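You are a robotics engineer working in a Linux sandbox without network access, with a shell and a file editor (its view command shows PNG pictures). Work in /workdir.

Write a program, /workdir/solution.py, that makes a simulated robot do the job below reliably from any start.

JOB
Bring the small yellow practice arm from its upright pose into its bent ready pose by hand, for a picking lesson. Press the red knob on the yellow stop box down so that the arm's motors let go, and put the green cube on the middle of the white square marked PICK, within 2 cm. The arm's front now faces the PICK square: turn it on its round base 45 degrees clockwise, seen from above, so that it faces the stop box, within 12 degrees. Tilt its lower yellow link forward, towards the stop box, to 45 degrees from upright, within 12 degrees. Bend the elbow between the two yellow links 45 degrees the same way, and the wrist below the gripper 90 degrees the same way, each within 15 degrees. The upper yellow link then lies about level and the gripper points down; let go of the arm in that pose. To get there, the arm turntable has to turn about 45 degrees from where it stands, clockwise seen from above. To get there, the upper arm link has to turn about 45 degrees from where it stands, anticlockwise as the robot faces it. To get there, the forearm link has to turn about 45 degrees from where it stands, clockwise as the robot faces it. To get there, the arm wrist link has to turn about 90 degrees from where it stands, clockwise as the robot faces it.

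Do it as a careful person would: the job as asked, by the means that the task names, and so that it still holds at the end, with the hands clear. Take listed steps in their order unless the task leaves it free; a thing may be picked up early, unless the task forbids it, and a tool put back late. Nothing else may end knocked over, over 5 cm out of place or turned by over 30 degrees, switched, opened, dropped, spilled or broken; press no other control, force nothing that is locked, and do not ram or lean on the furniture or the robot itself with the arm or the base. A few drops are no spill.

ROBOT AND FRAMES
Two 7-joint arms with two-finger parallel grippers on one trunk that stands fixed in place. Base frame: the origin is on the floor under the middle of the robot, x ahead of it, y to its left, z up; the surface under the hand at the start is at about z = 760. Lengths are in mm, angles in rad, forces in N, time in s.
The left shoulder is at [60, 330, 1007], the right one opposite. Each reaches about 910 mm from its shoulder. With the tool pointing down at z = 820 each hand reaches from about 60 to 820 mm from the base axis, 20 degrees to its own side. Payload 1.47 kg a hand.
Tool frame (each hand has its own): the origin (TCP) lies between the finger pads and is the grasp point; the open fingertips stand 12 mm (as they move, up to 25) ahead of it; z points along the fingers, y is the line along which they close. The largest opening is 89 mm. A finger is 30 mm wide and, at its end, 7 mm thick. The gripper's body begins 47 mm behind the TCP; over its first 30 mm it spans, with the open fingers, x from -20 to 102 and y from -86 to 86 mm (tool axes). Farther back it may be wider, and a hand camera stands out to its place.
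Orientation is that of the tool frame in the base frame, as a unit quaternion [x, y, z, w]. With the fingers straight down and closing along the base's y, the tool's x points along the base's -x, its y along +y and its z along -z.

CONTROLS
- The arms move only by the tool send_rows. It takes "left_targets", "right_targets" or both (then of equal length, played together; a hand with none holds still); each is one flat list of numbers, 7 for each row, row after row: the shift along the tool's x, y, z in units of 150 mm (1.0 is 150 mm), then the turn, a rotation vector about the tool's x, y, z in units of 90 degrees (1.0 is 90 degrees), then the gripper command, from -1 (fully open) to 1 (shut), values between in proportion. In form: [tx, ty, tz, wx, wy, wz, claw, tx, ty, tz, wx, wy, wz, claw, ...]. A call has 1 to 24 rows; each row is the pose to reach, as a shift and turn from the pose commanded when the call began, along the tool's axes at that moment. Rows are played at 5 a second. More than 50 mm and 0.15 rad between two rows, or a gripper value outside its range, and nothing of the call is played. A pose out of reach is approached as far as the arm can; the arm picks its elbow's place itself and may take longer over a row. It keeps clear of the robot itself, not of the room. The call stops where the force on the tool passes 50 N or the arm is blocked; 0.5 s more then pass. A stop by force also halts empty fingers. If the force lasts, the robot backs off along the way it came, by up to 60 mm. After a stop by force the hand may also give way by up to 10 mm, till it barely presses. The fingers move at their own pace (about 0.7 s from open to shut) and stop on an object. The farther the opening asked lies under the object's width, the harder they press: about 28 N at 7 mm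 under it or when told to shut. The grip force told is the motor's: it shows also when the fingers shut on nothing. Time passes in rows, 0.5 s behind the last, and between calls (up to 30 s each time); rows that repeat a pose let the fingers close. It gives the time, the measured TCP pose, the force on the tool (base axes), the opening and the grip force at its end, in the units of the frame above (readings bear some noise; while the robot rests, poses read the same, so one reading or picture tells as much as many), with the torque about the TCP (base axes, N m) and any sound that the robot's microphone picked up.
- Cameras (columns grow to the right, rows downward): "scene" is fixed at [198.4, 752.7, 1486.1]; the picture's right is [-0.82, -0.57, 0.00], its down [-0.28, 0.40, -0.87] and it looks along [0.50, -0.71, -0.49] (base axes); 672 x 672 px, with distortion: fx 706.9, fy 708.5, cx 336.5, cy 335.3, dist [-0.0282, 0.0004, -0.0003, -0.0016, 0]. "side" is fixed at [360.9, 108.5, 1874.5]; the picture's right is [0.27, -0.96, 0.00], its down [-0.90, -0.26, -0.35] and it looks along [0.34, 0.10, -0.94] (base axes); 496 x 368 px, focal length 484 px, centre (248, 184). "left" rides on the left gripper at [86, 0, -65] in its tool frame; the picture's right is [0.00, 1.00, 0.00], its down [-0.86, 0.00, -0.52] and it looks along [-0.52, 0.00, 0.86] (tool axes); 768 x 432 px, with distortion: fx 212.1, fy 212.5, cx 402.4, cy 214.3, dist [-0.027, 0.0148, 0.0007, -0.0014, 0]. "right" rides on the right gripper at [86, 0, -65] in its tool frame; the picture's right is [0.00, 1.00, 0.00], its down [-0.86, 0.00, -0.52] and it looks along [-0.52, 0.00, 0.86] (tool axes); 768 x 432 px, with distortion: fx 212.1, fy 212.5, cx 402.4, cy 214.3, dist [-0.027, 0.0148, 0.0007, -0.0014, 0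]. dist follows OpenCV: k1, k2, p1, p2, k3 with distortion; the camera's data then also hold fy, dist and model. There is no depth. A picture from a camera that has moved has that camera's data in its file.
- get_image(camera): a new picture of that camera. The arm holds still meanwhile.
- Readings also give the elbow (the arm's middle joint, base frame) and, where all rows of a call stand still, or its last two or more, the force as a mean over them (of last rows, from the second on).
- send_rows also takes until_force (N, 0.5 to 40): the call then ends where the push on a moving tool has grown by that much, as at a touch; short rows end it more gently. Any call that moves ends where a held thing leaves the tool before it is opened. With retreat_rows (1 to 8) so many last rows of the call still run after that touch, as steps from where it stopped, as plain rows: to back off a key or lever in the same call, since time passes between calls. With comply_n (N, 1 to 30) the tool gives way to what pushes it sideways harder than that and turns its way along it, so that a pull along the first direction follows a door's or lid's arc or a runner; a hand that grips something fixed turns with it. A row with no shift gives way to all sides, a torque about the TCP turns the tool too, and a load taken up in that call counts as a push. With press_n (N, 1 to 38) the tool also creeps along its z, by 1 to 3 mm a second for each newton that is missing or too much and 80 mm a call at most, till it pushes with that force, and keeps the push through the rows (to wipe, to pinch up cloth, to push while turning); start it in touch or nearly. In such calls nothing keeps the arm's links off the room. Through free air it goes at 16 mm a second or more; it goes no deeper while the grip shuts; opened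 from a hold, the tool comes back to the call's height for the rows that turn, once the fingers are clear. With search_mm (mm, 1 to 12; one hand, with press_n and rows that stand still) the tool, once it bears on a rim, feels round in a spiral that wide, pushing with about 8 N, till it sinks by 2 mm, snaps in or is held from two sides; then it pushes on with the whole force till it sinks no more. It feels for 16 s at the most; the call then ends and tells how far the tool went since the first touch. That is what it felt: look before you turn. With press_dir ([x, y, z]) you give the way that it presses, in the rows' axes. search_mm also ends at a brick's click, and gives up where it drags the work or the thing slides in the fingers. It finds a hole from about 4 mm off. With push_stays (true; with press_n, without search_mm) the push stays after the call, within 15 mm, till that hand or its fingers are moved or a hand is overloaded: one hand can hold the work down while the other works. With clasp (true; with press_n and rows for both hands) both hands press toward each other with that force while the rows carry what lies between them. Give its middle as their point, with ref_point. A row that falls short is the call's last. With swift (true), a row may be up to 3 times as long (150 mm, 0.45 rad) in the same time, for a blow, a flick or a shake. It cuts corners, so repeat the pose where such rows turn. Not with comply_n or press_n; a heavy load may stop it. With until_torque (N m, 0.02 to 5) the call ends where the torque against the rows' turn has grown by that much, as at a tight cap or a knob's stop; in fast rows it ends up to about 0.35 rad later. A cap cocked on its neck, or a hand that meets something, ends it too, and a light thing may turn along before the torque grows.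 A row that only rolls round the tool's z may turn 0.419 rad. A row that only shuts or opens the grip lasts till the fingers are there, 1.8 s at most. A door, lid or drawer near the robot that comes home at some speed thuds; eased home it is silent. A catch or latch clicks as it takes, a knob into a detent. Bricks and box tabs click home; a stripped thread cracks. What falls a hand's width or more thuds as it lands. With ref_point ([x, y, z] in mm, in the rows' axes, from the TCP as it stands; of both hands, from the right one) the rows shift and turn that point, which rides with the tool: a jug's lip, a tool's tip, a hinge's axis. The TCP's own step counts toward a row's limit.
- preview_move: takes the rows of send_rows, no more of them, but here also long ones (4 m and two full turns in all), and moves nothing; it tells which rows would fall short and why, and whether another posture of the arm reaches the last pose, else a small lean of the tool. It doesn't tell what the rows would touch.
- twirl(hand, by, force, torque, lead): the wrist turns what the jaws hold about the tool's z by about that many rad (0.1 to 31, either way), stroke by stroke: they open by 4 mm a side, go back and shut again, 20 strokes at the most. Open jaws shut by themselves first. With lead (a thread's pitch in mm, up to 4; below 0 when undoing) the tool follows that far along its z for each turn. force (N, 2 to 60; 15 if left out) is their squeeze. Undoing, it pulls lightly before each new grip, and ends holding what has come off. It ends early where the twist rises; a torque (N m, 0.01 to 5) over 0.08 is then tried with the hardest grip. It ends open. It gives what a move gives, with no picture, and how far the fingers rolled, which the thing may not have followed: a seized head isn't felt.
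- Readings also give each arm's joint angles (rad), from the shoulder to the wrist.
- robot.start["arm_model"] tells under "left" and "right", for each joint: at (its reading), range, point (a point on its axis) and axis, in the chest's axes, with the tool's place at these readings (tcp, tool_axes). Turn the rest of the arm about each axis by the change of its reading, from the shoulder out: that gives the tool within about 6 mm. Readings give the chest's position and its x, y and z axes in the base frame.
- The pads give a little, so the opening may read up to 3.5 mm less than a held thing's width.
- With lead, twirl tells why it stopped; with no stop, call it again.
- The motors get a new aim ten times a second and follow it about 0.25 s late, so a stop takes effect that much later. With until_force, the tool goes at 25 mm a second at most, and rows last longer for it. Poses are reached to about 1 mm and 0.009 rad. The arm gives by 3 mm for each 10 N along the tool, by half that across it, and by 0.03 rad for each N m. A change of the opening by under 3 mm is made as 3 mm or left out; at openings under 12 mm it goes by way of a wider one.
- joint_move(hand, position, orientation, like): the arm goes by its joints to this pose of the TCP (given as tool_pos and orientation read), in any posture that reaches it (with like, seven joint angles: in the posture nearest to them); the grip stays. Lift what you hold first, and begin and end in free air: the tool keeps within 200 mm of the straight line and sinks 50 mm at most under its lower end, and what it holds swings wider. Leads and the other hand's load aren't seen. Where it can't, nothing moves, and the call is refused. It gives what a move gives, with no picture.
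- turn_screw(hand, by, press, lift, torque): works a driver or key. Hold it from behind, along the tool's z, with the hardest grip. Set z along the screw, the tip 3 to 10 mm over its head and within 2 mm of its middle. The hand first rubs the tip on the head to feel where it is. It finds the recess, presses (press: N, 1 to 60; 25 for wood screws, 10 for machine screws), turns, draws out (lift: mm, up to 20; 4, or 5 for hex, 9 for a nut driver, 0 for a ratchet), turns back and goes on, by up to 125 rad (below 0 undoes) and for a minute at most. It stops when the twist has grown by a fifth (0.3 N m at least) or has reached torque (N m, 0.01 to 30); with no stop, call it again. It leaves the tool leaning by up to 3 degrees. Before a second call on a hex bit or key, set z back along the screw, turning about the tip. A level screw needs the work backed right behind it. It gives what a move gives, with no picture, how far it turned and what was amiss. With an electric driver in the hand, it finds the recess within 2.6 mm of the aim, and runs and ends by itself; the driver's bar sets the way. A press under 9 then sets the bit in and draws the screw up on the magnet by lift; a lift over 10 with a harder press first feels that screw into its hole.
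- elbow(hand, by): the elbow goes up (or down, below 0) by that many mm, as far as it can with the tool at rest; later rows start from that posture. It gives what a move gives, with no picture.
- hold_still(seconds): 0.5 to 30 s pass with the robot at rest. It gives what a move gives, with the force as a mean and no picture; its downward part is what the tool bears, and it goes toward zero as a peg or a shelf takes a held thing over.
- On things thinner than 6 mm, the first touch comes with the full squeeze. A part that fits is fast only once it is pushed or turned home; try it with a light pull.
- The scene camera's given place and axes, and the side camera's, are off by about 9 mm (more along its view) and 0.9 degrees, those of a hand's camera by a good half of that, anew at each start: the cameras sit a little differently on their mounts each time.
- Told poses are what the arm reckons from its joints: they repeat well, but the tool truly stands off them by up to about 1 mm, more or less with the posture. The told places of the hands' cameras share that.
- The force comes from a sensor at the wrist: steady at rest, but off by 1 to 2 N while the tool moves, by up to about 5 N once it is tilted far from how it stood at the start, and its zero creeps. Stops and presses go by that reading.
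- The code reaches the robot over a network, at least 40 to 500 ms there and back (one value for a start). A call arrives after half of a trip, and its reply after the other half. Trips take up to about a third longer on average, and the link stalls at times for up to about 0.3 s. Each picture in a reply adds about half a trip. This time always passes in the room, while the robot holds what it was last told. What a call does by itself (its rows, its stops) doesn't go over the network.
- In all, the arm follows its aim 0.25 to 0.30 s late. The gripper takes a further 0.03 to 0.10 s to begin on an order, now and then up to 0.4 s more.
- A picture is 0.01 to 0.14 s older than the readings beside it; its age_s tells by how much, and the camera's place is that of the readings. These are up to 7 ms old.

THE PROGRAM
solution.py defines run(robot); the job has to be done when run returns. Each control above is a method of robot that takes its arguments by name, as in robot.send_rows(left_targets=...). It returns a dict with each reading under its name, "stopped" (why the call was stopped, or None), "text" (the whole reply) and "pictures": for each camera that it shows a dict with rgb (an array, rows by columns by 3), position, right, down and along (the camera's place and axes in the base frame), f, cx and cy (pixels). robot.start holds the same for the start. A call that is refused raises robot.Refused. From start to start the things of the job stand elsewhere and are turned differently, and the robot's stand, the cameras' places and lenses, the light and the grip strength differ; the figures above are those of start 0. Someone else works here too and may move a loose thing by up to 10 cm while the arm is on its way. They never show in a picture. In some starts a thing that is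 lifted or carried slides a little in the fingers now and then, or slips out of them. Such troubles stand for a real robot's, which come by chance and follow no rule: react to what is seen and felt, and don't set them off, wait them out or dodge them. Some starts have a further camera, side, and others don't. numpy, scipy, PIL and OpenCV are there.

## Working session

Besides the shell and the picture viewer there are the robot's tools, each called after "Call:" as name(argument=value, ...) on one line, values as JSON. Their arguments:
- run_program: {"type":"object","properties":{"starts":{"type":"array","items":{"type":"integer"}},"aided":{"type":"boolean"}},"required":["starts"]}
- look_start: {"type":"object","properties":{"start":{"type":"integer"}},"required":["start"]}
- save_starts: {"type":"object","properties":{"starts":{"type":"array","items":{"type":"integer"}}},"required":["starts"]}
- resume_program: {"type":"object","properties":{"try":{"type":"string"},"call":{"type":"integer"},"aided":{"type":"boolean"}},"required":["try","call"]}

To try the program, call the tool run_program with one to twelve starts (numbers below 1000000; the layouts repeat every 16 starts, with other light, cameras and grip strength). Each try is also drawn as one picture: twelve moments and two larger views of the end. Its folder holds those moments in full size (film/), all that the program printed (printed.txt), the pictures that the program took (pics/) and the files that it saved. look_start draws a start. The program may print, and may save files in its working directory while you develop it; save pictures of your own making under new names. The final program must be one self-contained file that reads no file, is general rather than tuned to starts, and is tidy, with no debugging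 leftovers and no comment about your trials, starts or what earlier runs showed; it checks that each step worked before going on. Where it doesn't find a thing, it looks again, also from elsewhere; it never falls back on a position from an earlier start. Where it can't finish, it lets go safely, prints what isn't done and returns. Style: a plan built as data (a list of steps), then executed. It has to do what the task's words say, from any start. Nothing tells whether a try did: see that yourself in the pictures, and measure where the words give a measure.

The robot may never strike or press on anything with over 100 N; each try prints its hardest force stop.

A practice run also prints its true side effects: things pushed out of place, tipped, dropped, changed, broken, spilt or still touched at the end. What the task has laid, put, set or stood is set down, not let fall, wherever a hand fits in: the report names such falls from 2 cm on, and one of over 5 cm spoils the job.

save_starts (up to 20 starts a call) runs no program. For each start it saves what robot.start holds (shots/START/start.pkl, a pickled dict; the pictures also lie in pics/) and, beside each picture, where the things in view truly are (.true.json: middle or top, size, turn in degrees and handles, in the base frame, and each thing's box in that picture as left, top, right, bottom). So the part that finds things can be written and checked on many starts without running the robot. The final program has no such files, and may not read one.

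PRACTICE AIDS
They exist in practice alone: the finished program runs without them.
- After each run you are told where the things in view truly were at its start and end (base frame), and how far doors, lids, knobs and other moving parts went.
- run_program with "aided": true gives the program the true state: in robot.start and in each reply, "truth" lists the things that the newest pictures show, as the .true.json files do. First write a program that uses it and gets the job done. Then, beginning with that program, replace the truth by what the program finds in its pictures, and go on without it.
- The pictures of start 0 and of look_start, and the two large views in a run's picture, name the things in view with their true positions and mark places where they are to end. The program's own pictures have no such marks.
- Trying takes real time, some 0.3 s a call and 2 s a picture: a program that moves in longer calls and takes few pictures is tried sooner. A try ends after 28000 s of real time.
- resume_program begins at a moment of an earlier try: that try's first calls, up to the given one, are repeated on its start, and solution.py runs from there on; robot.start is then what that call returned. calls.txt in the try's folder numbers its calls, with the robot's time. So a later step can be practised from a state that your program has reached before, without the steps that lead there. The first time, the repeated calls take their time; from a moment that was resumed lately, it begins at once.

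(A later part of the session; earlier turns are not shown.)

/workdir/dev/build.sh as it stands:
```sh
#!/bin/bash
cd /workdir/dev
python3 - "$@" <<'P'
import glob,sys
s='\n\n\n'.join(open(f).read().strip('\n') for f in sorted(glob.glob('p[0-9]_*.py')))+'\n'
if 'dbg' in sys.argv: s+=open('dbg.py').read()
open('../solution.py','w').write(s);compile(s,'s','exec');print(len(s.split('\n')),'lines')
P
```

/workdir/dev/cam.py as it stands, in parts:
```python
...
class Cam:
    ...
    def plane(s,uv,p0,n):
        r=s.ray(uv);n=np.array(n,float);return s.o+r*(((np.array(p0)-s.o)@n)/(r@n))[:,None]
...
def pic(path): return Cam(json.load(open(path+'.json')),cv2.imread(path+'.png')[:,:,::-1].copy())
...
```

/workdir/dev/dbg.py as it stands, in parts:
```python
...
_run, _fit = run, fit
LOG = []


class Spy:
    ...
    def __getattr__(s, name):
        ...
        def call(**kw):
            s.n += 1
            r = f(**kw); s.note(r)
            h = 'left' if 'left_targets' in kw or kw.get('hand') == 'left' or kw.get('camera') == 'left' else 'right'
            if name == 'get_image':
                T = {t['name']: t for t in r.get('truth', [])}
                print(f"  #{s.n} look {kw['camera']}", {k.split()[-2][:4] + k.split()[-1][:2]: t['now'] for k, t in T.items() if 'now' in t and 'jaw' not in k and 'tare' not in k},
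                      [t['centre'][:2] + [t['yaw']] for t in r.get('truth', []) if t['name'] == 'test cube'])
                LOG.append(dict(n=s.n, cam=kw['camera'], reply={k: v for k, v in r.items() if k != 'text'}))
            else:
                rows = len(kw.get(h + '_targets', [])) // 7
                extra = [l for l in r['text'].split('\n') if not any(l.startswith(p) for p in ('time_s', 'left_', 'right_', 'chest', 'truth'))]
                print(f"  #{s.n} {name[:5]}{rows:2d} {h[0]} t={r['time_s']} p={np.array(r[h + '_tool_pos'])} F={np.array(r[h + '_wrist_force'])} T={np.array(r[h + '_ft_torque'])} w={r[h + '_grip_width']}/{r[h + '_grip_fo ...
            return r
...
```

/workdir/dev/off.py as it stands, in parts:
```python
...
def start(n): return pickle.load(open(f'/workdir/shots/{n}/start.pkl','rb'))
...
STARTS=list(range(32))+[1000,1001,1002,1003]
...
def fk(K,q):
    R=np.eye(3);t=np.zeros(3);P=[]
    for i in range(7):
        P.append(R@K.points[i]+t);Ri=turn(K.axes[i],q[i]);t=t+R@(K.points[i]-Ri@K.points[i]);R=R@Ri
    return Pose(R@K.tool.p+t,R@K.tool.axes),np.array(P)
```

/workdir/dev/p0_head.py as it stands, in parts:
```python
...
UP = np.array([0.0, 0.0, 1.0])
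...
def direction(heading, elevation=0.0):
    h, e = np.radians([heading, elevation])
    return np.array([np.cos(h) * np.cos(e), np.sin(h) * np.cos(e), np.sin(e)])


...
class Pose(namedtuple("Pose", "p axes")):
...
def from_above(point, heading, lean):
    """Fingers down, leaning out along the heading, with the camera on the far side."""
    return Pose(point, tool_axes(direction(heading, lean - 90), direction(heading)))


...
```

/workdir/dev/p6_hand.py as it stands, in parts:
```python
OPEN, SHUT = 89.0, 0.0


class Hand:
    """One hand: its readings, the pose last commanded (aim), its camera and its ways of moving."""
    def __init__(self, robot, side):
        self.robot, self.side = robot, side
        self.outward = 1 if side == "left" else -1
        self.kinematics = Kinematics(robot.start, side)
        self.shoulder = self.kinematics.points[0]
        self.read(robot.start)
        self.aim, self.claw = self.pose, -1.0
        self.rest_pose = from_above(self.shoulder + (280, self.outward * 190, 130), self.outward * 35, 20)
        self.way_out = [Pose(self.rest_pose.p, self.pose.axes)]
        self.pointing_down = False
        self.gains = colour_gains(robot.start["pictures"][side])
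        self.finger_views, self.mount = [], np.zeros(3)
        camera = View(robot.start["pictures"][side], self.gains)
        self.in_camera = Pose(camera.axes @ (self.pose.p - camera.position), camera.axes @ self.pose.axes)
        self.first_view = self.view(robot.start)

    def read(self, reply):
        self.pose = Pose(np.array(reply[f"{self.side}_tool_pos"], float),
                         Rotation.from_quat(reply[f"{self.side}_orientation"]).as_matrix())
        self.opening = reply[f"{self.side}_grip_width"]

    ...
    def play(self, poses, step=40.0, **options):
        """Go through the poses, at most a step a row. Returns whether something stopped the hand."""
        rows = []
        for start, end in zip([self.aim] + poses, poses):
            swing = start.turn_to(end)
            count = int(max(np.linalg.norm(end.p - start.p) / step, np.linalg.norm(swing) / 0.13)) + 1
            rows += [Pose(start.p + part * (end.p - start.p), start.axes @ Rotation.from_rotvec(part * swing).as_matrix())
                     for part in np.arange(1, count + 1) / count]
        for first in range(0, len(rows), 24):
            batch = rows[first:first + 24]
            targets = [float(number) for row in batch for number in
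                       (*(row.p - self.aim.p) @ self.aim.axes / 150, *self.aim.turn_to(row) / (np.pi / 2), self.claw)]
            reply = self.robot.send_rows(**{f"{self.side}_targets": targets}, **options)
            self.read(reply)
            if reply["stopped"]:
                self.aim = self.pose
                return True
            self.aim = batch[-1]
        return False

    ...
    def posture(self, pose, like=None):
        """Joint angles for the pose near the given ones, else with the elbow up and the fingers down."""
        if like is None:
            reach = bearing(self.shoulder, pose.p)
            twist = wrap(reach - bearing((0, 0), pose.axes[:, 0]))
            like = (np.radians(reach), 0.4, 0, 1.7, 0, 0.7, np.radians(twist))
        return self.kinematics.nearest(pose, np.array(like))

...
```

```bash
cd /workdir; python3 -c "
import cv2,numpy as np,glob
for n in (4,0):
  L=sorted(glob.glob(f'runs/010_start{n}/pics/*left.png'))[1:];R=sorted(glob.glob(f'runs/010_start{n}/pics/*right.png'))[1:];print(L,R)
  r=lambda x:cv2.rotate(cv2.imread(x),cv2.ROTATE_180)
  cv2.imwrite(f'view/a{n}.png',np.vstack([np.hstack([r(R[i]),r(L[i])]) for i in (0,2)]))"
```

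```text
['runs/010_start4/pics/005_left.png', 'runs/010_start4/pics/007_left.png', 'runs/010_start4/pics/010_left.png'] ['runs/010_start4/pics/016_right.png', 'runs/010_start4/pics/018_right.png', 'runs/010_start4/pics/021_right.png']
['runs/010_start0/pics/005_left.png', 'runs/010_start0/pics/007_left.png', 'runs/010_start0/pics/010_left.png'] ['runs/010_start0/pics/016_right.png', 'runs/010_start0/pics/018_right.png', 'runs/010_start0/pics/021_right.png']
```

View /workdir/view/a4.png

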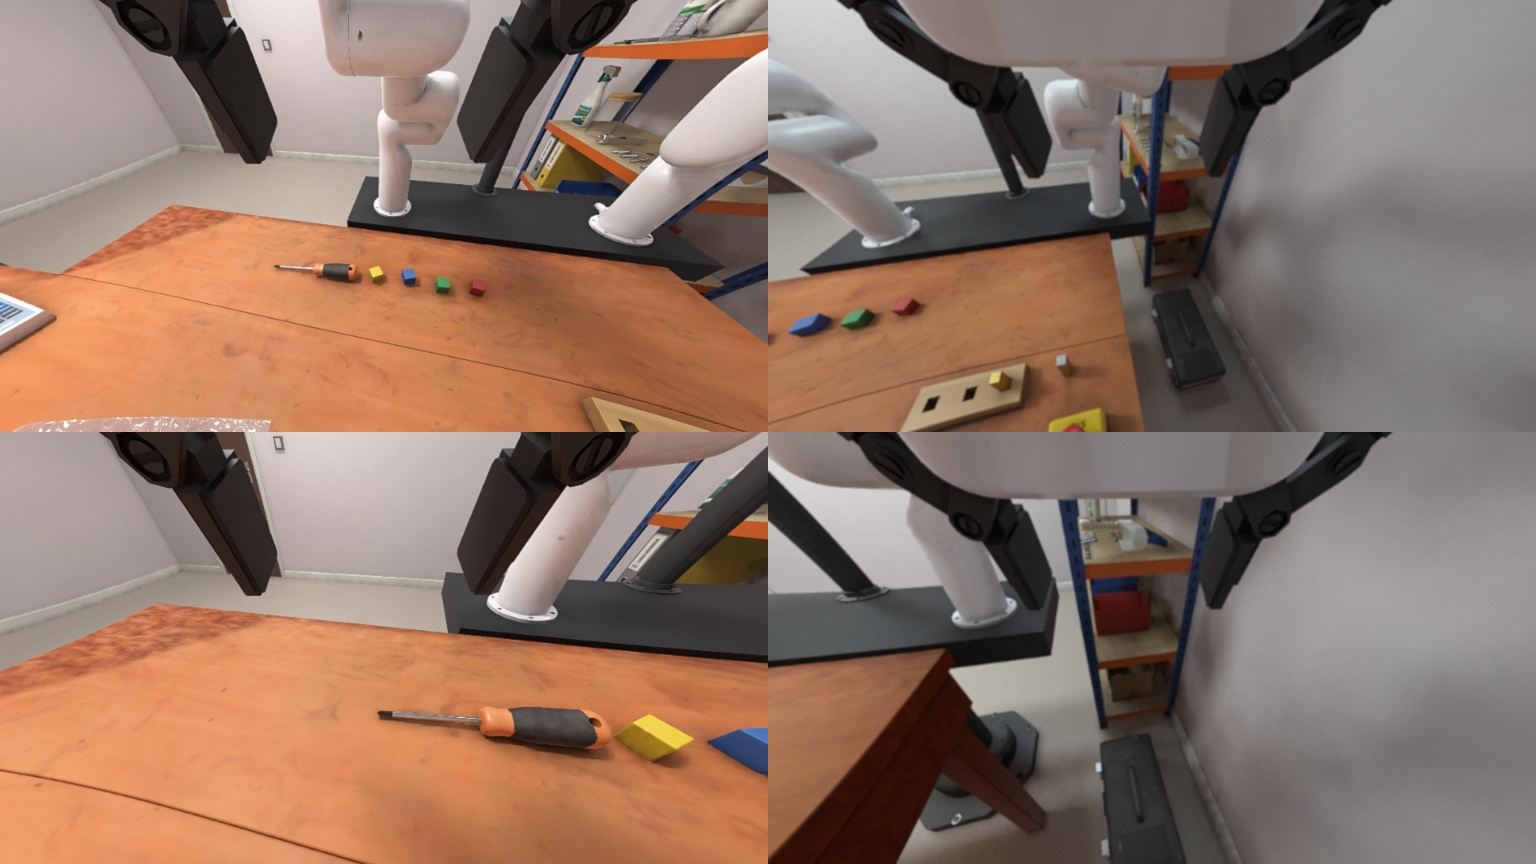

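View /workdir/view/a0.png

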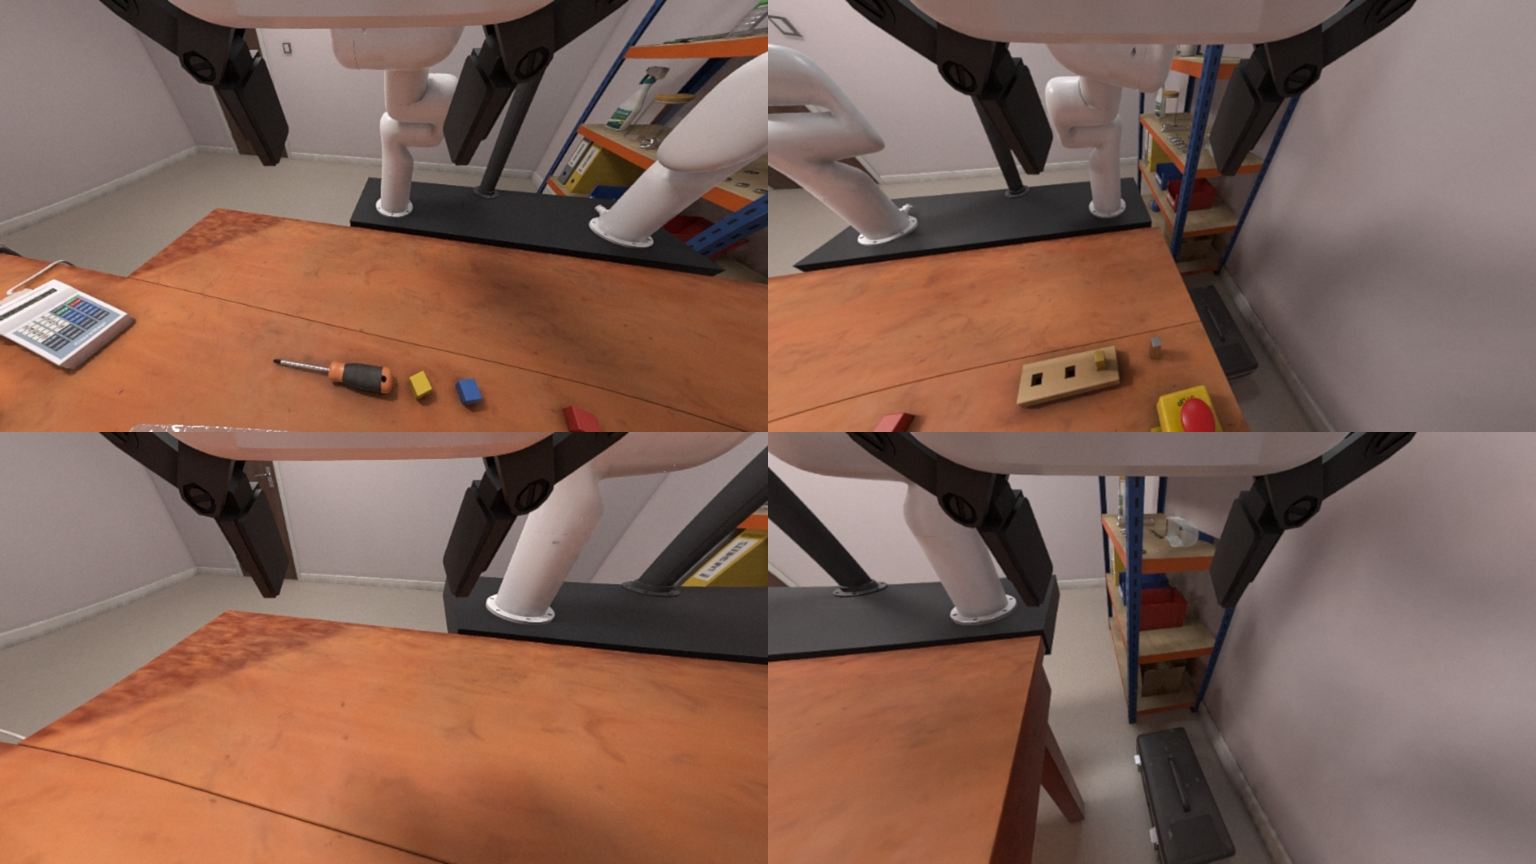

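```bash
cd /workdir/dev; cat > t1.py <<'E'
from cam import *
np.set_printoptions(precision=0,suppress=True)
def un(p): return [(767-(x-768),431-(y-432)) for x,y in p]
c=pic('/workdir/runs/010_start4/pics/010_left');print(c.plane(un([(1101,728),(1170,712),(1222,830)]),(0,0,0),(0,0,1)))
c=pic('/workdir/runs/010_start0/pics/010_left');print(c.plane(un([(1131,723),(1196,712),(1252,830)]),(0,0,0),(0,0,1)))
c=pic('/workdir/runs/010_start4/pics/005_left');print(c.plane(un([(1146,286+432),(1200,275+432),(1290,425+432)]),(0,0,0),(0,0,1)))
# rack top from run 009
c=pic('/workdir/runs/009_start4/pics/005_right')
def un2(p): return [(767-y,x-432) for x,y in p]
print(c.plane(un2([(503,276),(612,268),(648,330),(503,335)]),(0,480,0),(0,1,0)))
E
python3 t1.py
```

```text
[[-64. 532.   0.]
 [-83. 899.  -0.]
 [418. 913.   0.]]
[[ -57.  678.    0.]
 [ -50. 1028.    0.]
 [ 443. 1013.    0.]]
[[-66. 542.   0.]
 [-73. 914.   0.]
 [663. 946.   0.]]
[[-834.  480. 1463.]
 [ -79.  480. 1479.]
 [ 121.  480. 1224.]
 [-833.  480. 1119.]]
```

```bash
cd /workdir/dev
python3 - <<'E'
s=open('p6_hand.py').read()
s=s.replace('''        self.rest_pose = from_above(self.shoulder + (280, self.outward * 190, 130), self.outward * 35, 20)
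        self.way_out = [Pose(self.rest_pose.p, self.pose.axes)]
''','''        heading = REST_HEADINGS[side]
        self.rest_pose = from_above(self.shoulder + 500 * direction(heading) + 110 * UP, heading, 20)
        self.way_out = []
''')
s=s.replace('''OPEN, SHUT = 89.0, 0.0
''','''OPEN, SHUT = 89.0, 0.0
REST_HEADINGS = {"left": 18, "right": -40}
''')
s=s.replace('''            if reply["stopped"]:
                self.aim = self.pose
                return True
            self.aim = batch[-1]
''','''            self.aim = self.pose if reply["stopped"] or "out of reach" in reply["text"] else batch[-1]
            if reply["stopped"]:
                return True
''')
open('p6_hand.py','w').write(s)
s=open('dbg.py').read()
s=s.replace('''not any(l.startswith(p) for p in ('time_s', 'left_', 'right_', 'chest', 'truth'))]''','''not any(l.startswith(p) for p in ('time_s', 'left_', 'right_', 'chest', 'truth', 'left joints allow', 'right joints allow', 'stops so', 'stopped in'))]''')
s=s.replace('''p={np.array(r[h + '_tool_pos'])} F={np.array(r[h + '_wrist_force'])} T={np.array(r[h + '_ft_torque'])} w={r[h + '_grip_width']}/{r[h + '_grip_force']} q={np.array(r[h + '_joint angles'])} {r['stopped'] or ''}''','''p={S(r[h + '_tool_pos'], 0)} F={S(r[h + '_wrist_force'], 0)} w={r[h + '_grip_width']} q={S(r[h + '_joint angles'], 1)} e={S(r[h + '_elbow'], 0)} {(r['stopped'] or '')[:70]}''')
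s=s.replace('''LOG = []
''','''LOG = []
def S(v, n): return ','.join(f'{x:.{n}f}' for x in v)
''')
open('dbg.py','w').write(s)
E
cat > t1.py <<'E'
from off import *
class R: pass
def body(K,q):
    p,P=fk(K,q)
    pts=[p.p+p.axes@np.array(v) for v in [(0,0,0),(0,60,-60),(0,-60,-60),(90,0,-70),(0,0,-130),(0,0,-200)]]
    return np.array(pts+[P[4],(P[3]+P[4])/2,P[3]]),P[3]
for n in STARTS:
    r=R();r.start=start(n);Hs={h:Hand(r,h) for h in('left','right')}
    q0={h:np.array(r.start[h+'_joint angles']) for h in Hs};q1={h:Hs[h].posture(Hs[h].rest_pose) for h in Hs}
    d=lambda a,b:np.linalg.norm(a[:,None]-b[None],axis=2).min()
    L0=body(Hs['left'].kinematics,q0['left'])[0]
    ds=[d(L0,body(Hs['right'].kinematics,q0['right']+t*(q1['right']-q0['right']))[0]) for t in np.linspace(0,1,21)]
    E=np.array([body(Hs['left'].kinematics,q0['left']+t*(q1['left']-q0['left']))[1] for t in np.linspace(0,1,21)])
    print(n,round(ds[0]),round(min(ds)),E[0],E[10],E[-1])
print(q1)
E
python3 t1.py
```

```text
0 167 167 [  49.45  407.4  1294.1 ] [  34.11  369.51 1300.78] [  48.71  345.39 1303.96]
1 169 169 [  58.42  434.05 1285.85] [  27.84  380.99 1298.46] [  48.69  345.48 1304.02]
2 172 172 [  13.86  389.18 1295.04] [  24.93  357.32 1301.34] [  48.71  345.25 1304.09]
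3 148 148 [  38.34  369.86 1301.21] [  39.99  352.89 1303.13] [  48.61  345.61 1304.05]
4 198 198 [  56.24  338.06 1304.4 ] [  54.36  342.32 1304.22] [  48.76  345.53 1303.9 ]
5 197 197 [   6.26  397.89 1291.57] [  19.38  359.9  1300.15] [  48.26  345.45 1303.81]
6 189 189 [  94.99  453.55 1275.54] [  29.45  396.28 1295.54] [  48.53  345.7  1303.98]
7 140 140 [  52.43  338.01 1304.49] [  52.39  341.83 1304.37] [  48.5   345.63 1304.07]
8 139 139 [  31.26  388.71 1297.34] [  32.3   359.09 1301.88] [  48.69  345.55 1303.99]
9 173 173 [  21.41  392.41 1295.5 ] [  27.47  360.42 1301.33] [  48.47  345.5  1304.05]
10 160 160 [  19.91  381.9  1297.37] [  29.39  355.43 1302.02] [  48.77  345.63 1304.08]
11 159 159 [  38.64  368.95 1301.59] [  40.38  353.28 1303.36] [  48.56  345.57 1304.29]
12 144 144 [  47.04  352.5  1303.49] [  47.66  347.03 1303.88] [  48.62  345.43 1304.  ]
13 176 176 [  34.81  425.77 1287.72] [  23.14  374.3  1299.06] [  48.64  345.48 1304.1 ]
14 215 211 [  62.21  375.45 1301.29] [  48.42  359.53 1303.1 ] [  48.72  345.59 1304.18]
15 173 173 [  26.99  380.59 1298.67] [  32.82  356.43 1302.45] [  48.81  345.45 1304.27]
16 134 134 [  50.69  400.19 1296.1 ] [  36.86  367.06 1301.41] [  48.77  345.58 1304.03]
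17 107 107 [  13.36  370.81 1298.18] [  28.69  350.85 1302.3 ] [  48.32  345.82 1304.02]
18 153 153 [  39.87  361.93 1302.18] [  42.43  349.87 1303.4 ] [  48.57  345.45 1303.96]
19 156 156 [  46.93  417.59 1291.1 ] [  29.96  373.01 1299.92] [  48.68  345.51 1303.96]
20 128 128 [  57.47  327.99 1304.6 ] [  57.03  337.69 1304.5 ] [  48.83  345.73 1303.99]
21 200 200 [  58.78  410.78 1293.46] [  36.09  372.48 1300.59] [  48.62  345.58 1303.98]
22 153 153 [  35.03  370.   1301.02] [  38.67  352.62 1303.14] [  48.75  345.77 1304.14]
23 150 150 [  43.64  339.99 1304.  ] [  48.61  341.24 1304.19] [  48.71  345.81 1303.99]
24 174 174 [  61.55  423.31 1289.56] [  32.51  377.48 1299.5 ] [  48.65  345.4  1304.01]
25 123 123 [  29.11  391.41 1296.77] [  30.65  359.9  1301.84] [  48.56  345.63 1304.17]
26 162 162 [  24.22  410.76 1291.28] [  23.97  367.6  1300.09] [  48.82  345.67 1304.06]
27 155 155 [  38.96  408.42 1293.3 ] [  30.07  368.55 1300.54] [  48.56  345.65 1303.94]
28 152 152 [  54.71  412.7  1292.93] [  34.11  372.54 1300.48] [  48.53  345.64 1304.04]
29 166 166 [  41.24  413.67 1292.2 ] [  29.29  370.85 1300.38] [  48.58  345.72 1304.16]
30 197 197 [  48.36  349.   1303.99] [  48.88  345.82 1304.2 ] [  48.41  345.47 1304.2 ]
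31 134 134 [  49.99  347.58 1304.  ] [  50.04  345.43 1304.12] [  48.66  345.5  1304.06]
1000 130 130 [  25.24  393.61 1295.69] [  28.46  360.28 1301.41] [  48.46  345.63 1304.  ]
1001 97 97 [  33.55  368.33 1301.21] [  38.27  351.63 1303.3 ] [  48.6   345.54 1304.26]
1002 138 138 [  45.55  420.5  1290.  ] [  28.38  373.74 1299.55] [  48.53  345.24 1303.9 ]
1003 135 135 [  36.89  374.58 1300.47] [  38.4   355.09 1302.89] [  48.78  345.3  1304.14]
{'left': array([ 0.02, -0.21, -0.29,  1.94, -0.08,  1.05,  0.06]), 'right': array([-0.7 , -0.2 ,  0.  ,  1.94,  0.  ,  1.05,  0.  ])}
```

```bash
cd /workdir/dev; ./build.sh dbg
```

```text
938 lines
```

Call:
run_program(starts=[4], aided=true)

```text
start 4: the program ran to its end; ended at 184 s after 112 calls; force stops 1, the hardest at 50 N; side effects: none; picture: runs/011_start4/film.png
truly, at the start (base frame, mm): emergency stop knob middle [640.0, 230.0, 836.0], slid to 0.0 (shut 0.0, open 7.0); test cube middle [368.0, -192.0, 772.0], turned -85.0 degrees; pick sticker top [670.0, -20.0, 760.0], turned -90.0 degrees; arm turntable middle [900.0, -20.0, 852.0], turned to 0.0 degrees (shut 0.0, open 90.0); upper arm link middle [900.0, -20.0, 964.0], turned to -0.0 degrees (shut 0.0, open 85.0); forearm link middle [900.0, -20.0, 1100.0], turned to -0.0 degrees (shut 0.0, open 120.0); arm wrist link middle [900.0, -20.0, 1190.0], turned to -0.0 degrees (shut 0.0, open 90.0)
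truly, at the end (base frame, mm): emergency stop knob middle [640.0, 230.0, 829.0], slid to 7.0 (shut 0.0, open 7.0); test cube middle [671.0, -19.0, 772.0], turned -30.0 degrees; pick sticker top [670.0, -20.0, 760.0], turned -90.0 degrees; arm turntable middle [900.0, -20.0, 852.0], turned to -42.4 degrees (shut 0.0, open 90.0); upper arm link middle [853.0, 22.0, 937.0], turned to 45.4 degrees (shut 0.0, open 85.0); forearm link middle [766.0, 103.0, 978.0], turned to 46.6 degrees (shut 0.0, open 120.0); arm wrist link middle [725.0, 140.0, 941.0], turned to 86.8 degrees (shut 0.0, open 90.0); right gripper jaw middle [706.0, 121.0, 902.0], slid to 0.0 (shut 0.0, open 21.0); peg block middle [545.0, 70.0, 773.0], turned -90.0 degrees; brass peg middle [545.0, 120.0, 796.0], turned -90.0 degrees; left gripper jaw middle [742.0, 160.0, 902.0], slid to 0.0 (shut 0.0, open 21.0); steel peg middle [540.0, 210.0, 790.0], turned -90.0 degrees; test cube middle [360.0, -120.0, 772.0], turned -99.0 degrees; test cube middle [360.0, -264.0, 772.0], turned -71.0 degrees; steel parts dish middle [758.0, 225.0, 777.0], turned -90.0 degrees; cross screwdriver middle [380.0, -480.0, 775.0], turned -86.0 degrees
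truly, parts that move: emergency stop knob slides from 0 (shut) to 7 (open) mm: 0 at the start, 0 to 7 on the way, 7 at the end; arm turntable turns from 0 (shut) to 90 (open) degrees: 0 at the start, -45.4 to 0 on the way, -42.4 at the end; upper arm link turns from 0 (shut) to 85 (open) degrees: -0 at the start, -1.2 to 45.6 on the way, 45.4 at the end; forearm link turns from 0 (shut) to 120 (open) degrees: -0 at the start, -0 to 46.8 on the way, 46.6 at the end; arm wrist link turns from 0 (shut) to 90 (open) degrees: -0 at the start, -0 to 86.8 on the way, 86.8 at the end; bench scale tare button slides from 0 (shut) to 2 (open) mm: -0 at the start, -0 to -0 on the way, -0 at the end; left gripper jaw slides from 0 (shut) to 21 (open) mm: 0 at the start, 0 to 0 on the way, 0 at the end; right gripper jaw slides from 0 (shut) to 21 (open) mm: 0 at the start, 0 to 0 on the way, 0 at the end
 F=-3,4,3 w=69.5 q=1.0,1.1,-0.7,1.1,-1.1,1.2,0.5 e=237,111,1103  
  #95 send_ 4 l t=160.3 p=709,50,976 F=-3,4,3 w=69.5 q=1.1,1.1,-0.7,1.2,-1.1,1.3,0.5 e=211,93,1106  
  #96 send_ 2 l t=161.3 p=670,5,976 F=-3,4,4 w=69.5 q=1.2,1.1,-0.6,1.1,-1.0,1.4,0.5 e=192,82,1106  
  #97 look left {'stopkn': 7.0, 'armtu': -42.5, 'armli': 45.6, 'foreli': 46.5, 'wrisli': 0.3} [[671.0, -19.0, -30.0], [360.0, -120.0, -99.0]]
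    FIT arm_shape 1 [904.8 -22.5 137.8  48.   41.    9. ] 8538
Done: bend the elbow.
  #98 send_ 3 l t=163.2 p=601,64,971 F=-3,4,3 w=69.5 q=1.4,0.8,-0.7,1.7,-1.1,1.4,0.8 e=135,99,1180  
  #99 look left {'stopkn': 7.0, 'armtu': -42.5, 'armli': 45.6, 'foreli': 46.5, 'wrisli': 0.3} [[671.0, -19.0, -30.0], [360.0, -120.0, -99.0]]
    FIT arm_shape 2 [904.8 -22.5 138.3  48.   40.5  10. ] 13564
  #100 send_ 1 l t=164.7 p=601,63,972 F=-3,3,3 w=69.5 q=1.4,0.8,-0.7,1.6,-1.1,1.4,0.8 e=135,99,1179  
  #101 send_ 2 l t=165.8 p=637,102,973 F=-3,4,3 w=69.5 q=1.3,0.8,-0.7,1.7,-1.2,1.3,0.8 e=154,107,1180  
  #102 send_14 l t=169.2 p=680,151,972 F=-3,3,2 w=69.5 q=1.2,0.8,-0.8,1.7,-1.2,1.2,0.8 e=178,116,1177  
  #103 send_ 1 l t=170.4 p=680,151,970 F=-4,5,3 w=24.3 q=1.2,0.8,-0.7,1.7,-1.2,1.2,0.8 e=179,116,1177  
  #104 send_20 l t=175.1 p=709,124,935 F=-9,7,2 w=23.9 q=1.2,1.1,-0.8,1.4,-1.0,1.1,2.2 e=195,90,1119  
  #105 send_ 1 l t=175.9 p=709,124,935 F=-5,6,3 w=23.9 q=1.2,1.1,-0.8,1.4,-1.0,1.1,2.2 e=195,90,1119  
  #106 send_ 1 l t=177.1 p=709,123,935 F=-3,4,3 w=69.9 q=1.2,1.1,-0.8,1.5,-1.0,1.1,2.2 e=194,90,1120  
  #107 send_ 4 l t=178.6 p=662,72,936 F=-3,4,3 w=69.9 q=1.3,1.0,-0.8,1.5,-1.0,1.2,2.2 e=167,78,1124  
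  #108 send_ 2 l t=179.6 p=617,20,936 F=-3,4,3 w=69.9 q=1.4,1.1,-0.8,1.4,-0.9,1.3,2.1 e=145,67,1117  
  #109 look left {'stopkn': 7.0, 'armtu': -42.4, 'armli': 45.4, 'foreli': 46.6, 'wrisli': 86.8} [[671.0, -19.0, -30.0], [360.0, -120.0, -99.0]]
    FIT arm_shape 1 [904.8 -22.5 133.3  47.2  44.5  85. ] 7799
Done: bend the wrist.
  #110 send_ 3 l t=182.2 p=557,-18,1000 F=-2,3,2 w=69.9 q=1.5,0.7,-0.7,1.6,-0.9,1.3,2.0 e=105,110,1202  
  #111 send_ 1 l t=183.3 p=557,-18,1000 F=-2,3,3 w=88.9 q=1.5,0.7,-0.7,1.6,-0.9,1.3,2.0 e=105,110,1202  
  #112 look left {'stopkn': 7.0, 'armtu': -42.4, 'armli': 45.4, 'foreli': 46.6, 'wrisli': 86.8} [[671.0, -19.0, -30.0], [360.0, -120.0, -99.0], [360.0, -264.0, -71.0]]
    FIT arm_shape 2 [904.8 -22.5 134.3  47.2  45.   84. ] 11485
    FIT cube_shape 1 [672.5 -16.   48. ] 190
Done: check the cube and the pose with the hands clear.
```

```bash
cd /workdir; cut -c1-210 runs/011_start4/printed.txt | sed 's/{.stopkn.://; s/.armtu.://; s/.armli.://; s/.foreli.://; s/.wrisli.://'
```

```text
Done: find the things on the bench.
  #1 joint 0 r t=5.0 p=443,-652,1117 F=0,0,0 w=88.9 q=-0.7,-0.2,-0.0,1.9,-0.0,1.0,0.0 e=53,-327,1305  
  #2 joint 0 l t=8.8 p=536,485,1116 F=0,1,0 w=88.9 q=-0.0,-0.2,-0.3,1.9,-0.1,1.1,0.1 e=49,344,1304  
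  #3 send_ 8 l t=11.2 p=637,226,964 F=-0,0,-0 w=88.9 q=0.2,0.4,-0.0,1.5,0.0,1.2,-0.0 e=219,298,1257  
  #4 look left  0.0,  0.0,  -0.0,  -0.0,  -0.0} [[368.0, -192.0, -85.0]]
    FIT knob_shape 1 [641.2 231.5] 705
  #5 send_ 1 l t=13.1 p=638,226,964 F=-0,0,-0 w=0.0 q=0.2,0.4,-0.0,1.5,0.0,1.2,-0.0 e=219,298,1257  
  #6 send_ 2 l t=14.2 p=642,232,904 F=-0,0,1 w=0.0 q=0.2,0.5,-0.0,1.6,0.0,1.1,-0.0 e=233,297,1247  
  #7 send_ 5 l t=15.8 p=641,231,881 F=-0,0,0 w=0.0 q=0.2,0.5,-0.0,1.6,0.0,1.0,-0.0 e=239,296,1243  
  #8 send_14 l t=18.2 p=641,232,874 F=-0,0,1 w=0.0 q=0.2,0.5,-0.0,1.7,0.0,1.0,-0.0 e=241,296,1241 stopped in row 9 (left hand): the force on the tool changed by as much 
  #9 send_17 l t=20.5 p=641,231,867 F=-0,0,0 w=0.0 q=0.2,0.5,-0.0,1.7,0.0,1.0,-0.0 e=242,296,1240 stopped in row 9 (left hand): the force on the tool passed its limit a 
  #10 send_ 2 l t=21.5 p=641,231,882 F=-0,0,-0 w=0.0 q=0.2,0.5,-0.0,1.6,0.0,1.0,-0.0 e=238,296,1243  
  #11 send_14 l t=24.6 p=641,232,867 F=-0,0,1 w=0.0 q=0.2,0.5,-0.0,1.7,0.0,1.0,-0.0 e=243,296,1240 stopped in row 12 (left hand): the force on the tool changed by as muc 
  #12 send_ 3 l t=25.8 p=641,231,963 F=-0,0,-0 w=0.0 q=0.2,0.4,-0.0,1.5,0.0,1.2,-0.0 e=223,299,1254  
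  #13 send_ 1 l t=27.2 p=641,231,964 F=-0,0,0 w=88.9 q=0.2,0.4,-0.0,1.5,0.0,1.2,-0.0 e=223,299,1254  
Done: press the stop knob.
  #14 send_ 6 l t=29.2 p=631,-1,914 F=1,1,0 w=88.9 q=0.4,0.5,0.1,1.7,-0.1,0.6,0.1 e=218,250,1246  
  #15 look left  7.0,  0.0,  -0.0,  -0.0,  -0.0} [[368.0, -192.0, -85.0], [360.0, -120.0, -99.0], [360.0, -264.0, -71.0]]
    FIT sticker_shape 1 [672.  -18.5   0. ] 2549
Done: measure the PICK square.
  #16 send_ 9 l t=32.8 p=344,-150,914 F=1,1,0 w=88.9 q=0.7,0.2,0.4,2.1,-0.1,0.5,0.1 e=122,257,1289  
  #17 send_ 1 l t=34.4 p=341,-150,916 F=1,1,-0 w=88.9 q=0.7,0.1,0.4,2.2,-0.1,0.5,0.1 e=120,258,1289  
  #18 look left  7.0,  0.0,  -0.0,  -0.0,  -0.0} [[368.0, -192.0, -85.0], [360.0, -120.0, -99.0], [360.0, -264.0, -71.0], [368.0, -336.0, -57.0]]
    FIT cube_shape 1 [ 370.5 -191.2    6. ] 357
  #19 send_ 4 l t=36.2 p=369,-185,872 F=1,0,0 w=88.9 q=0.6,0.4,0.5,2.0,-0.0,0.5,-0.5 e=180,228,1259  
  #20 look left  7.0,  0.0,  -0.0,  -0.0,  -0.0} [[368.0, -192.0, -85.0], [360.0, -120.0, -99.0], [360.0, -264.0, -71.0], [368.0, -336.0, -57.0]]
    FIT cube_shape 1 [ 370.  -191.2    6. ] 482
  #21 send_ 1 l t=37.7 p=369,-185,873 F=1,0,0 w=45.6 q=0.6,0.4,0.5,2.0,-0.0,0.5,-0.5 e=180,228,1259  
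  #22 send_ 1 l t=38.5 p=369,-185,838 F=1,0,0 w=45.6 q=0.6,0.5,0.4,2.0,-0.1,0.4,-0.5 e=192,217,1248  
  #23 send_10 l t=41.2 p=368,-185,793 F=1,0,0 w=45.6 q=0.6,0.6,0.4,2.0,-0.1,0.3,-0.4 e=208,201,1231  
  #24 send_ 1 l t=42.2 p=368,-184,792 F=1,0,0 w=25.1 q=0.6,0.6,0.4,2.0,-0.1,0.3,-0.4 e=208,201,1231  
  #25 send_ 4 l t=43.6 p=368,-186,831 F=1,0,0 w=25.1 q=0.6,0.5,0.4,2.0,-0.1,0.4,-0.5 e=195,214,1246  
  #26 send_19 l t=48.1 p=664,-15,832 F=1,1,0 w=24.7 q=0.5,0.7,0.0,1.6,-0.0,0.5,0.0 e=258,217,1198  
  #27 send_14 l t=51.8 p=665,-15,792 F=0,1,1 w=24.7 q=0.5,0.8,0.0,1.6,-0.0,0.4,0.0 e=270,211,1182 stopped in row 14 (left hand): the force on the tool changed by as muc 
  #28 send_ 1 l t=53.0 p=665,-15,792 F=1,1,0 w=54.0 q=0.5,0.8,0.0,1.6,-0.0,0.4,0.0 e=270,211,1182  
  #29 send_ 3 l t=54.4 p=665,-14,872 F=1,1,0 w=54.0 q=0.5,0.6,0.0,1.6,-0.0,0.6,0.0 e=248,224,1212  
  #30 send_ 1 l t=55.6 p=665,-14,872 F=1,1,0 w=88.9 q=0.5,0.6,0.0,1.6,-0.0,0.6,0.0 e=248,224,1212  
  #31 send_ 2 l t=56.8 p=626,8,916 F=1,1,0 w=88.9 q=0.5,0.4,0.0,1.7,-0.0,0.6,0.0 e=208,247,1252  
  #32 look left  7.0,  0.0,  -0.0,  -0.0,  -0.0} [[671.0, -19.0, -30.0], [360.0, -120.0, -99.0], [360.0, -264.0, -71.0]]
    FIT cube_shape 1 [672.8 -16.7 -30. ] 387
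Done: put the green cube on PICK.
  #33 joint 0 l t=60.1 p=662,44,1022 F=0,4,2 w=88.9 q=1.7,1.2,-1.5,2.2,0.1,-0.4,1.2 e=78,51,1109  
  #34 look left  7.0,  0.0,  -0.0,  -0.0,  -0.0} [[671.0, -19.0, -30.0]]
    FIT arm_shape 1 [901.4 -18.  173.5   0.    0.    0. ] 2237
  #35 send_ 4 l t=62.2 p=772,-4,992 F=1,4,2 w=88.9 q=1.3,1.3,-1.3,1.6,0.0,-0.4,1.2 e=192,72,1075  
  #36 look left  7.0,  0.0,  -0.0,  -0.0,  -0.0} [[671.0, -19.0, -30.0]]
    FIT arm_shape 2 [901.8 -18.8 175.    0.    0.    0. ] 6892
  #37 send_ 1 l t=63.6 p=772,-3,992 F=1,4,2 w=88.9 q=1.3,1.3,-1.3,1.6,0.0,-0.4,1.2 e=192,72,1076  
  #38 send_ 2 l t=64.6 p=817,-11,1001 F=0,3,3 w=88.9 q=1.1,1.3,-1.3,1.4,0.0,-0.3,1.2 e=230,92,1066  
  #39 send_14 l t=68.0 p=881,-18,992 F=1,3,2 w=88.9 q=0.8,1.4,-1.2,0.8,0.1,-0.1,1.2 e=299,154,1028  
  #40 send_ 1 l t=69.8 p=880,-18,992 F=0,0,2 w=60.4 q=0.8,1.4,-1.2,0.8,0.1,-0.1,1.2 e=299,153,1027  
  #41 send_20 l t=74.5 p=888,-8,993 F=5,-2,3 w=60.0 q=-0.0,1.6,1.6,0.7,-0.8,0.2,-0.8 e=353,281,990  
  #42 send_ 1 l t=75.3 p=888,-8,993 F=7,-2,3 w=60.0 q=-0.0,1.6,1.6,0.7,-0.8,0.2,-0.9 e=353,280,990  
  #43 send_ 1 l t=76.1 p=888,-8,993 F=1,2,2 w=60.0 q=-0.0,1.6,1.6,0.7,-0.8,0.2,-0.9 e=353,280,990  
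  #44 send_ 1 l t=77.4 p=888,-8,993 F=2,3,2 w=88.9 q=-0.0,1.6,1.6,0.7,-0.8,0.2,-0.9 e=353,280,990  
  #45 send_ 4 l t=78.9 p=840,42,1002 F=2,3,2 w=88.9 q=-0.4,1.5,1.4,1.2,-0.9,-0.0,-0.5 e=350,395,1019  
  #46 send_ 2 l t=80.1 p=803,80,992 F=3,3,2 w=88.9 q=-0.6,1.4,1.2,1.5,-0.9,-0.2,-0.4 e=332,443,1049  
  #47 look left  7.0,  -41.9,  -1.0,  -0.0,  -0.0} [[671.0, -19.0, -30.0]]
    FIT arm_shape 1 [900.2 -18.8 133.4   0.    0.    0. ] 3522
  #48 send_ 4 l t=82.1 p=689,38,1032 F=2,2,2 w=88.9 q=-0.5,0.8,0.9,2.0,-0.6,-0.6,-0.2 e=284,406,1188  
  #49 look left  7.0,  -41.9,  -1.0,  -0.0,  -0.0} [[671.0, -19.0, -30.0]]
    FIT arm_shape 2 [905.1 -21.8 141.4   0.    0.    0. ] 6497
  #50 send_ 5 l t=84.4 p=796,66,992 F=2,3,2 w=88.9 q=-0.4,1.1,0.9,1.6,-0.6,-0.5,-0.3 e=331,392,1114  
  #51 send_ 1 l t=85.2 p=796,66,992 F=2,3,2 w=88.9 q=-0.4,1.1,0.9,1.6,-0.6,-0.5,-0.3 e=331,392,1114  
  #52 send_ 2 l t=86.3 p=839,32,1001 F=2,3,2 w=88.9 q=-0.2,1.2,0.9,1.3,-0.7,-0.3,-0.3 e=349,357,1075  
  #53 send_13 l t=89.5 p=890,-9,992 F=2,3,2 w=88.9 q=0.0,1.6,1.3,0.7,-0.7,-0.0,-0.6 e=351,269,998  
  #54 send_ 1 l t=91.3 p=889,-10,992 F=0,3,2 w=59.7 q=0.0,1.6,1.3,0.7,-0.7,-0.0,-0.6 e=352,271,998  
  #55 send_20 l t=95.9 p=891,-10,992 F=-8,2,2 w=58.9 q=0.0,1.6,1.6,0.6,-0.7,0.2,-0.9 e=351,270,994  
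  #56 send_ 3 l t=97.2 p=891,-10,992 F=-2,0,2 w=59.3 q=0.0,1.6,1.6,0.6,-0.7,0.2,-1.0 e=351,270,994  
  #57 send_ 1 l t=98.0 p=891,-10,992 F=1,2,2 w=58.9 q=0.0,1.6,1.6,0.6,-0.7,0.2,-1.0 e=351,270,994  
  #58 send_ 1 l t=99.2 p=891,-10,992 F=2,3,2 w=88.9 q=0.0,1.6,1.6,0.6,-0.7,0.2,-1.0 e=351,270,994  
  #59 send_ 4 l t=100.7 p=843,40,1001 F=2,3,2 w=88.9 q=-0.4,1.5,1.3,1.2,-0.8,-0.1,-0.6 e=351,391,1023  
  #60 send_ 2 l t=101.9 p=808,78,992 F=2,3,2 w=88.9 q=-0.6,1.4,1.3,1.5,-0.8,-0.2,-0.6 e=333,443,1040  
  #61 look left  7.0,  -45.4,  -1.2,  -0.0,  -0.0} [[671.0, -19.0, -30.0]]
    FIT arm_shape 1 [901.  -19.1 132.6   0.    0.    0. ] 3800
  #62 send_ 4 l t=103.9 p=694,38,1032 F=3,3,2 w=88.9 q=-0.6,0.9,1.1,2.0,-0.5,-0.5,-0.4 e=291,428,1166  
  #63 look left  7.0,  -45.4,  -1.2,  -0.0,  -0.0} [[671.0, -19.0, -30.0]]
    FIT arm_shape 2 [904.8 -22.5 135.8   0.    0.    0. ] 7304
Done: turn the practice arm to face the stop box.
  #64 joint 0 l t=109.3 p=693,30,1046 F=2,3,2 w=88.9 q=1.0,0.4,-0.7,1.9,2.4,0.7,0.8 e=168,229,1265  
  #65 look left  7.0,  -45.4,  -1.2,  -0.0,  -0.0} [[671.0, -19.0, -30.0]]
    FIT arm_shape 3 [904.8 -22.5 137.8  -0.8   0.    0. ] 13042
  #66 send_ 4 l t=111.1 p=812,62,1007 F=2,3,2 w=88.9 q=0.7,0.8,-0.7,1.5,2.4,0.8,1.0 e=257,198,1187  
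  #67 look left  7.0,  -45.4,  -1.2,  -0.0,  -0.0} [[671.0, -19.0, -30.0]]
    FIT arm_shape 4 [904.8 -22.5 137.8  -0.8   0.    0. ] 17976
  #68 send_ 1 l t=112.3 p=811,62,1007 F=2,3,2 w=88.9 q=0.7,0.8,-0.7,1.5,2.4,0.8,1.0 e=256,198,1187  
  #69 send_ 2 l t=113.4 p=846,32,1016 F=3,3,2 w=88.9 q=0.7,0.9,-0.6,1.2,2.3,0.7,1.1 e=281,192,1151  
  #70 send_13 l t=116.6 p=893,-12,1007 F=2,3,2 w=88.9 q=0.5,1.3,-0.7,0.5,2.2,0.5,1.5 e=330,210,1043  
  #71 send_ 1 l t=118.4 p=892,-12,1007 F=4,4,2 w=60.0 q=0.5,1.3,-0.7,0.6,2.2,0.6,1.5 e=329,209,1046  
  #72 send_20 l t=123.5 p=823,51,969 F=4,2,12 w=58.9 q=0.6,0.9,-0.6,1.4,2.7,1.1,0.7 e=285,199,1150  
  #73 send_ 2 l t=124.6 p=819,55,963 F=1,4,13 w=58.9 q=0.6,0.9,-0.5,1.5,2.7,1.1,0.7 e=286,200,1150  
  #74 send_ 1 l t=125.4 p=819,56,963 F=2,3,3 w=58.9 q=0.6,0.9,-0.6,1.5,2.7,1.1,0.7 e=285,197,1150  
  #75 send_ 1 l t=126.7 p=819,56,963 F=2,3,2 w=88.9 q=0.6,0.9,-0.6,1.5,2.7,1.1,0.7 e=285,197,1150  
  #76 send_ 4 l t=128.2 p=767,101,955 F=2,3,3 w=88.9 q=0.7,0.8,-0.6,1.8,2.7,1.3,0.7 e=263,209,1188  
  #77 send_ 1 l t=129.2 p=759,110,958 F=2,4,2 w=88.9 q=0.7,0.7,-0.6,1.8,2.6,1.2,0.7 e=254,213,1200  
  #78 look left  7.0,  -42.6,  45.1,  0.1,  0.1} [[671.0, -19.0, -30.0]]
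    FIT arm_shape 1 [904.8 -22.5 142.8  17.5   0.    0. ] -208
  #79 send_ 5 l t=131.2 p=644,-16,959 F=2,3,3 w=88.9 q=1.0,0.5,-0.5,2.1,2.9,1.1,0.4 e=184,200,1244  
  #80 look left  7.0,  -42.6,  45.1,  0.1,  0.1} [[671.0, -19.0, -30.0], [360.0, -120.0, -99.0]]
    FIT arm_shape 2 [904.8 -22.5 137.8  45.4   0.    0. ] 3204
  #81 send_ 6 l t=134.2 p=551,-39,1148 F=2,3,2 w=88.9 q=1.1,-0.1,-0.4,2.2,2.9,0.6,0.1 e=88,326,1303  
  #82 look left  7.0,  -42.6,  45.1,  0.1,  0.1} [[671.0, -19.0, -30.0], [360.0, -120.0, -99.0]]
    FIT arm_shape 3 [904.8 -22.5 137.8  45.4   0.    0. ] 3204
Done: tilt the lower link.
  #83 joint 0 l t=139.9 p=655,-50,1120 F=-3,3,3 w=88.9 q=1.1,1.1,-0.6,0.6,-1.0,1.6,-0.7 e=210,88,1095  
  #84 look left  7.0,  -42.6,  45.1,  0.1,  0.1} [[671.0, -19.0, -30.0]]
    FIT arm_shape 4 [904.8 -22.5 137.8  45.4   0.5  26. ] 8021
  #85 send_ 3 l t=142.4 p=695,-5,1039 F=-3,3,3 w=88.9 q=1.1,1.1,-0.6,0.9,-1.0,1.4,-0.5 e=214,93,1099  
  #86 look left  7.0,  -42.6,  45.1,  0.1,  0.1} [[671.0, -19.0, -30.0]]
    FIT arm_shape 5 [904.8 -22.5 137.8  45.7  -0.5  23. ] 12514
  #87 send_ 1 l t=145.0 p=696,-4,1039 F=-3,4,3 w=69.9 q=1.1,1.1,-0.6,0.9,-1.0,1.4,-0.5 e=214,93,1099  
  #88 send_ 2 l t=146.0 p=733,36,1039 F=-4,3,3 w=69.9 q=1.0,1.1,-0.6,0.9,-1.1,1.4,-0.5 e=231,106,1103  
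  #89 send_13 l t=150.0 p=775,84,1039 F=-3,3,3 w=69.9 q=0.9,1.1,-0.7,0.9,-1.1,1.2,-0.5 e=254,124,1101  
  #90 send_ 1 l t=151.3 p=775,85,1039 F=-8,6,3 w=33.4 q=0.9,1.1,-0.7,0.9,-1.1,1.2,-0.5 e=251,123,1103  
  #91 send_20 l t=155.9 p=756,102,979 F=-6,6,6 w=33.4 q=1.0,1.1,-0.7,1.1,-1.1,1.2,0.5 e=237,112,1104  
  #92 send_ 1 l t=156.8 p=756,102,978 F=-5,6,6 w=33.4 q=1.0,1.1,-0.7,1.1,-1.1,1.2,0.5 e=237,111,1103  
  #93 send_ 1 l t=157.6 p=756,102,978 F=-2,5,4 w=33.8 q=1.0,1.1,-0.7,1.1,-1.1,1.2,0.5 e=237,111,1103  
  #94 send_ 1 l t=158.8 p=756,101,977 F=-3,4,3 w=69.5 q=1.0,1.1,-0.7,1.1,-1.1,1.2,0.5 e=237,111,1103  
  #95 send_ 4 l t=160.3 p=709,50,976 F=-3,4,3 w=69.5 q=1.1,1.1,-0.7,1.2,-1.1,1.3,0.5 e=211,93,1106  
  #96 send_ 2 l t=161.3 p=670,5,976 F=-3,4,4 w=69.5 q=1.2,1.1,-0.6,1.1,-1.0,1.4,0.5 e=192,82,1106  
  #97 look left  7.0,  -42.5,  45.6,  46.5,  0.3} [[671.0, -19.0, -30.0], [360.0, -120.0, -99.0]]
    FIT arm_shape 1 [904.8 -22.5 137.8  48.   41.    9. ] 8538
Done: bend the elbow.
  #98 send_ 3 l t=163.2 p=601,64,971 F=-3,4,3 w=69.5 q=1.4,0.8,-0.7,1.7,-1.1,1.4,0.8 e=135,99,1180  
  #99 look left  7.0,  -42.5,  45.6,  46.5,  0.3} [[671.0, -19.0, -30.0], [360.0, -120.0, -99.0]]
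    FIT arm_shape 2 [904.8 -22.5 138.3  48.   40.5  10. ] 13564
  #100 send_ 1 l t=164.7 p=601,63,972 F=-3,3,3 w=69.5 q=1.4,0.8,-0.7,1.6,-1.1,1.4,0.8 e=135,99,1179  
  #101 send_ 2 l t=165.8 p=637,102,973 F=-3,4,3 w=69.5 q=1.3,0.8,-0.7,1.7,-1.2,1.3,0.8 e=154,107,1180  
  #102 send_14 l t=169.2 p=680,151,972 F=-3,3,2 w=69.5 q=1.2,0.8,-0.8,1.7,-1.2,1.2,0.8 e=178,116,1177  
  #103 send_ 1 l t=170.4 p=680,151,970 F=-4,5,3 w=24.3 q=1.2,0.8,-0.7,1.7,-1.2,1.2,0.8 e=179,116,1177  
  #104 send_20 l t=175.1 p=709,124,935 F=-9,7,2 w=23.9 q=1.2,1.1,-0.8,1.4,-1.0,1.1,2.2 e=195,90,1119  
  #105 send_ 1 l t=175.9 p=709,124,935 F=-5,6,3 w=23.9 q=1.2,1.1,-0.8,1.4,-1.0,1.1,2.2 e=195,90,1119  
  #106 send_ 1 l t=177.1 p=709,123,935 F=-3,4,3 w=69.9 q=1.2,1.1,-0.8,1.5,-1.0,1.1,2.2 e=194,90,1120  
  #107 send_ 4 l t=178.6 p=662,72,936 F=-3,4,3 w=69.9 q=1.3,1.0,-0.8,1.5,-1.0,1.2,2.2 e=167,78,1124  
  #108 send_ 2 l t=179.6 p=617,20,936 F=-3,4,3 w=69.9 q=1.4,1.1,-0.8,1.4,-0.9,1.3,2.1 e=145,67,1117  
  #109 look left  7.0,  -42.4,  45.4,  46.6,  86.8} [[671.0, -19.0, -30.0], [360.0, -120.0, -99.0]]
    FIT arm_shape 1 [904.8 -22.5 133.3  47.2  44.5  85. ] 7799
Done: bend the wrist.
  #110 send_ 3 l t=182.2 p=557,-18,1000 F=-2,3,2 w=69.9 q=1.5,0.7,-0.7,1.6,-0.9,1.3,2.0 e=105,110,1202  
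  #111 send_ 1 l t=183.3 p=557,-18,1000 F=-2,3,3 w=88.9 q=1.5,0.7,-0.7,1.6,-0.9,1.3,2.0 e=105,110,1202  
  #112 look left  7.0,  -42.4,  45.4,  46.6,  86.8} [[671.0, -19.0, -30.0], [360.0, -120.0, -99.0], [360.0, -264.0, -71.0]]
    FIT arm_shape 2 [904.8 -22.5 134.3  47.2  45.   84. ] 11485
    FIT cube_shape 1 [672.5 -16.   48. ] 190
Done: check the cube and the pose with the hands clear.
```

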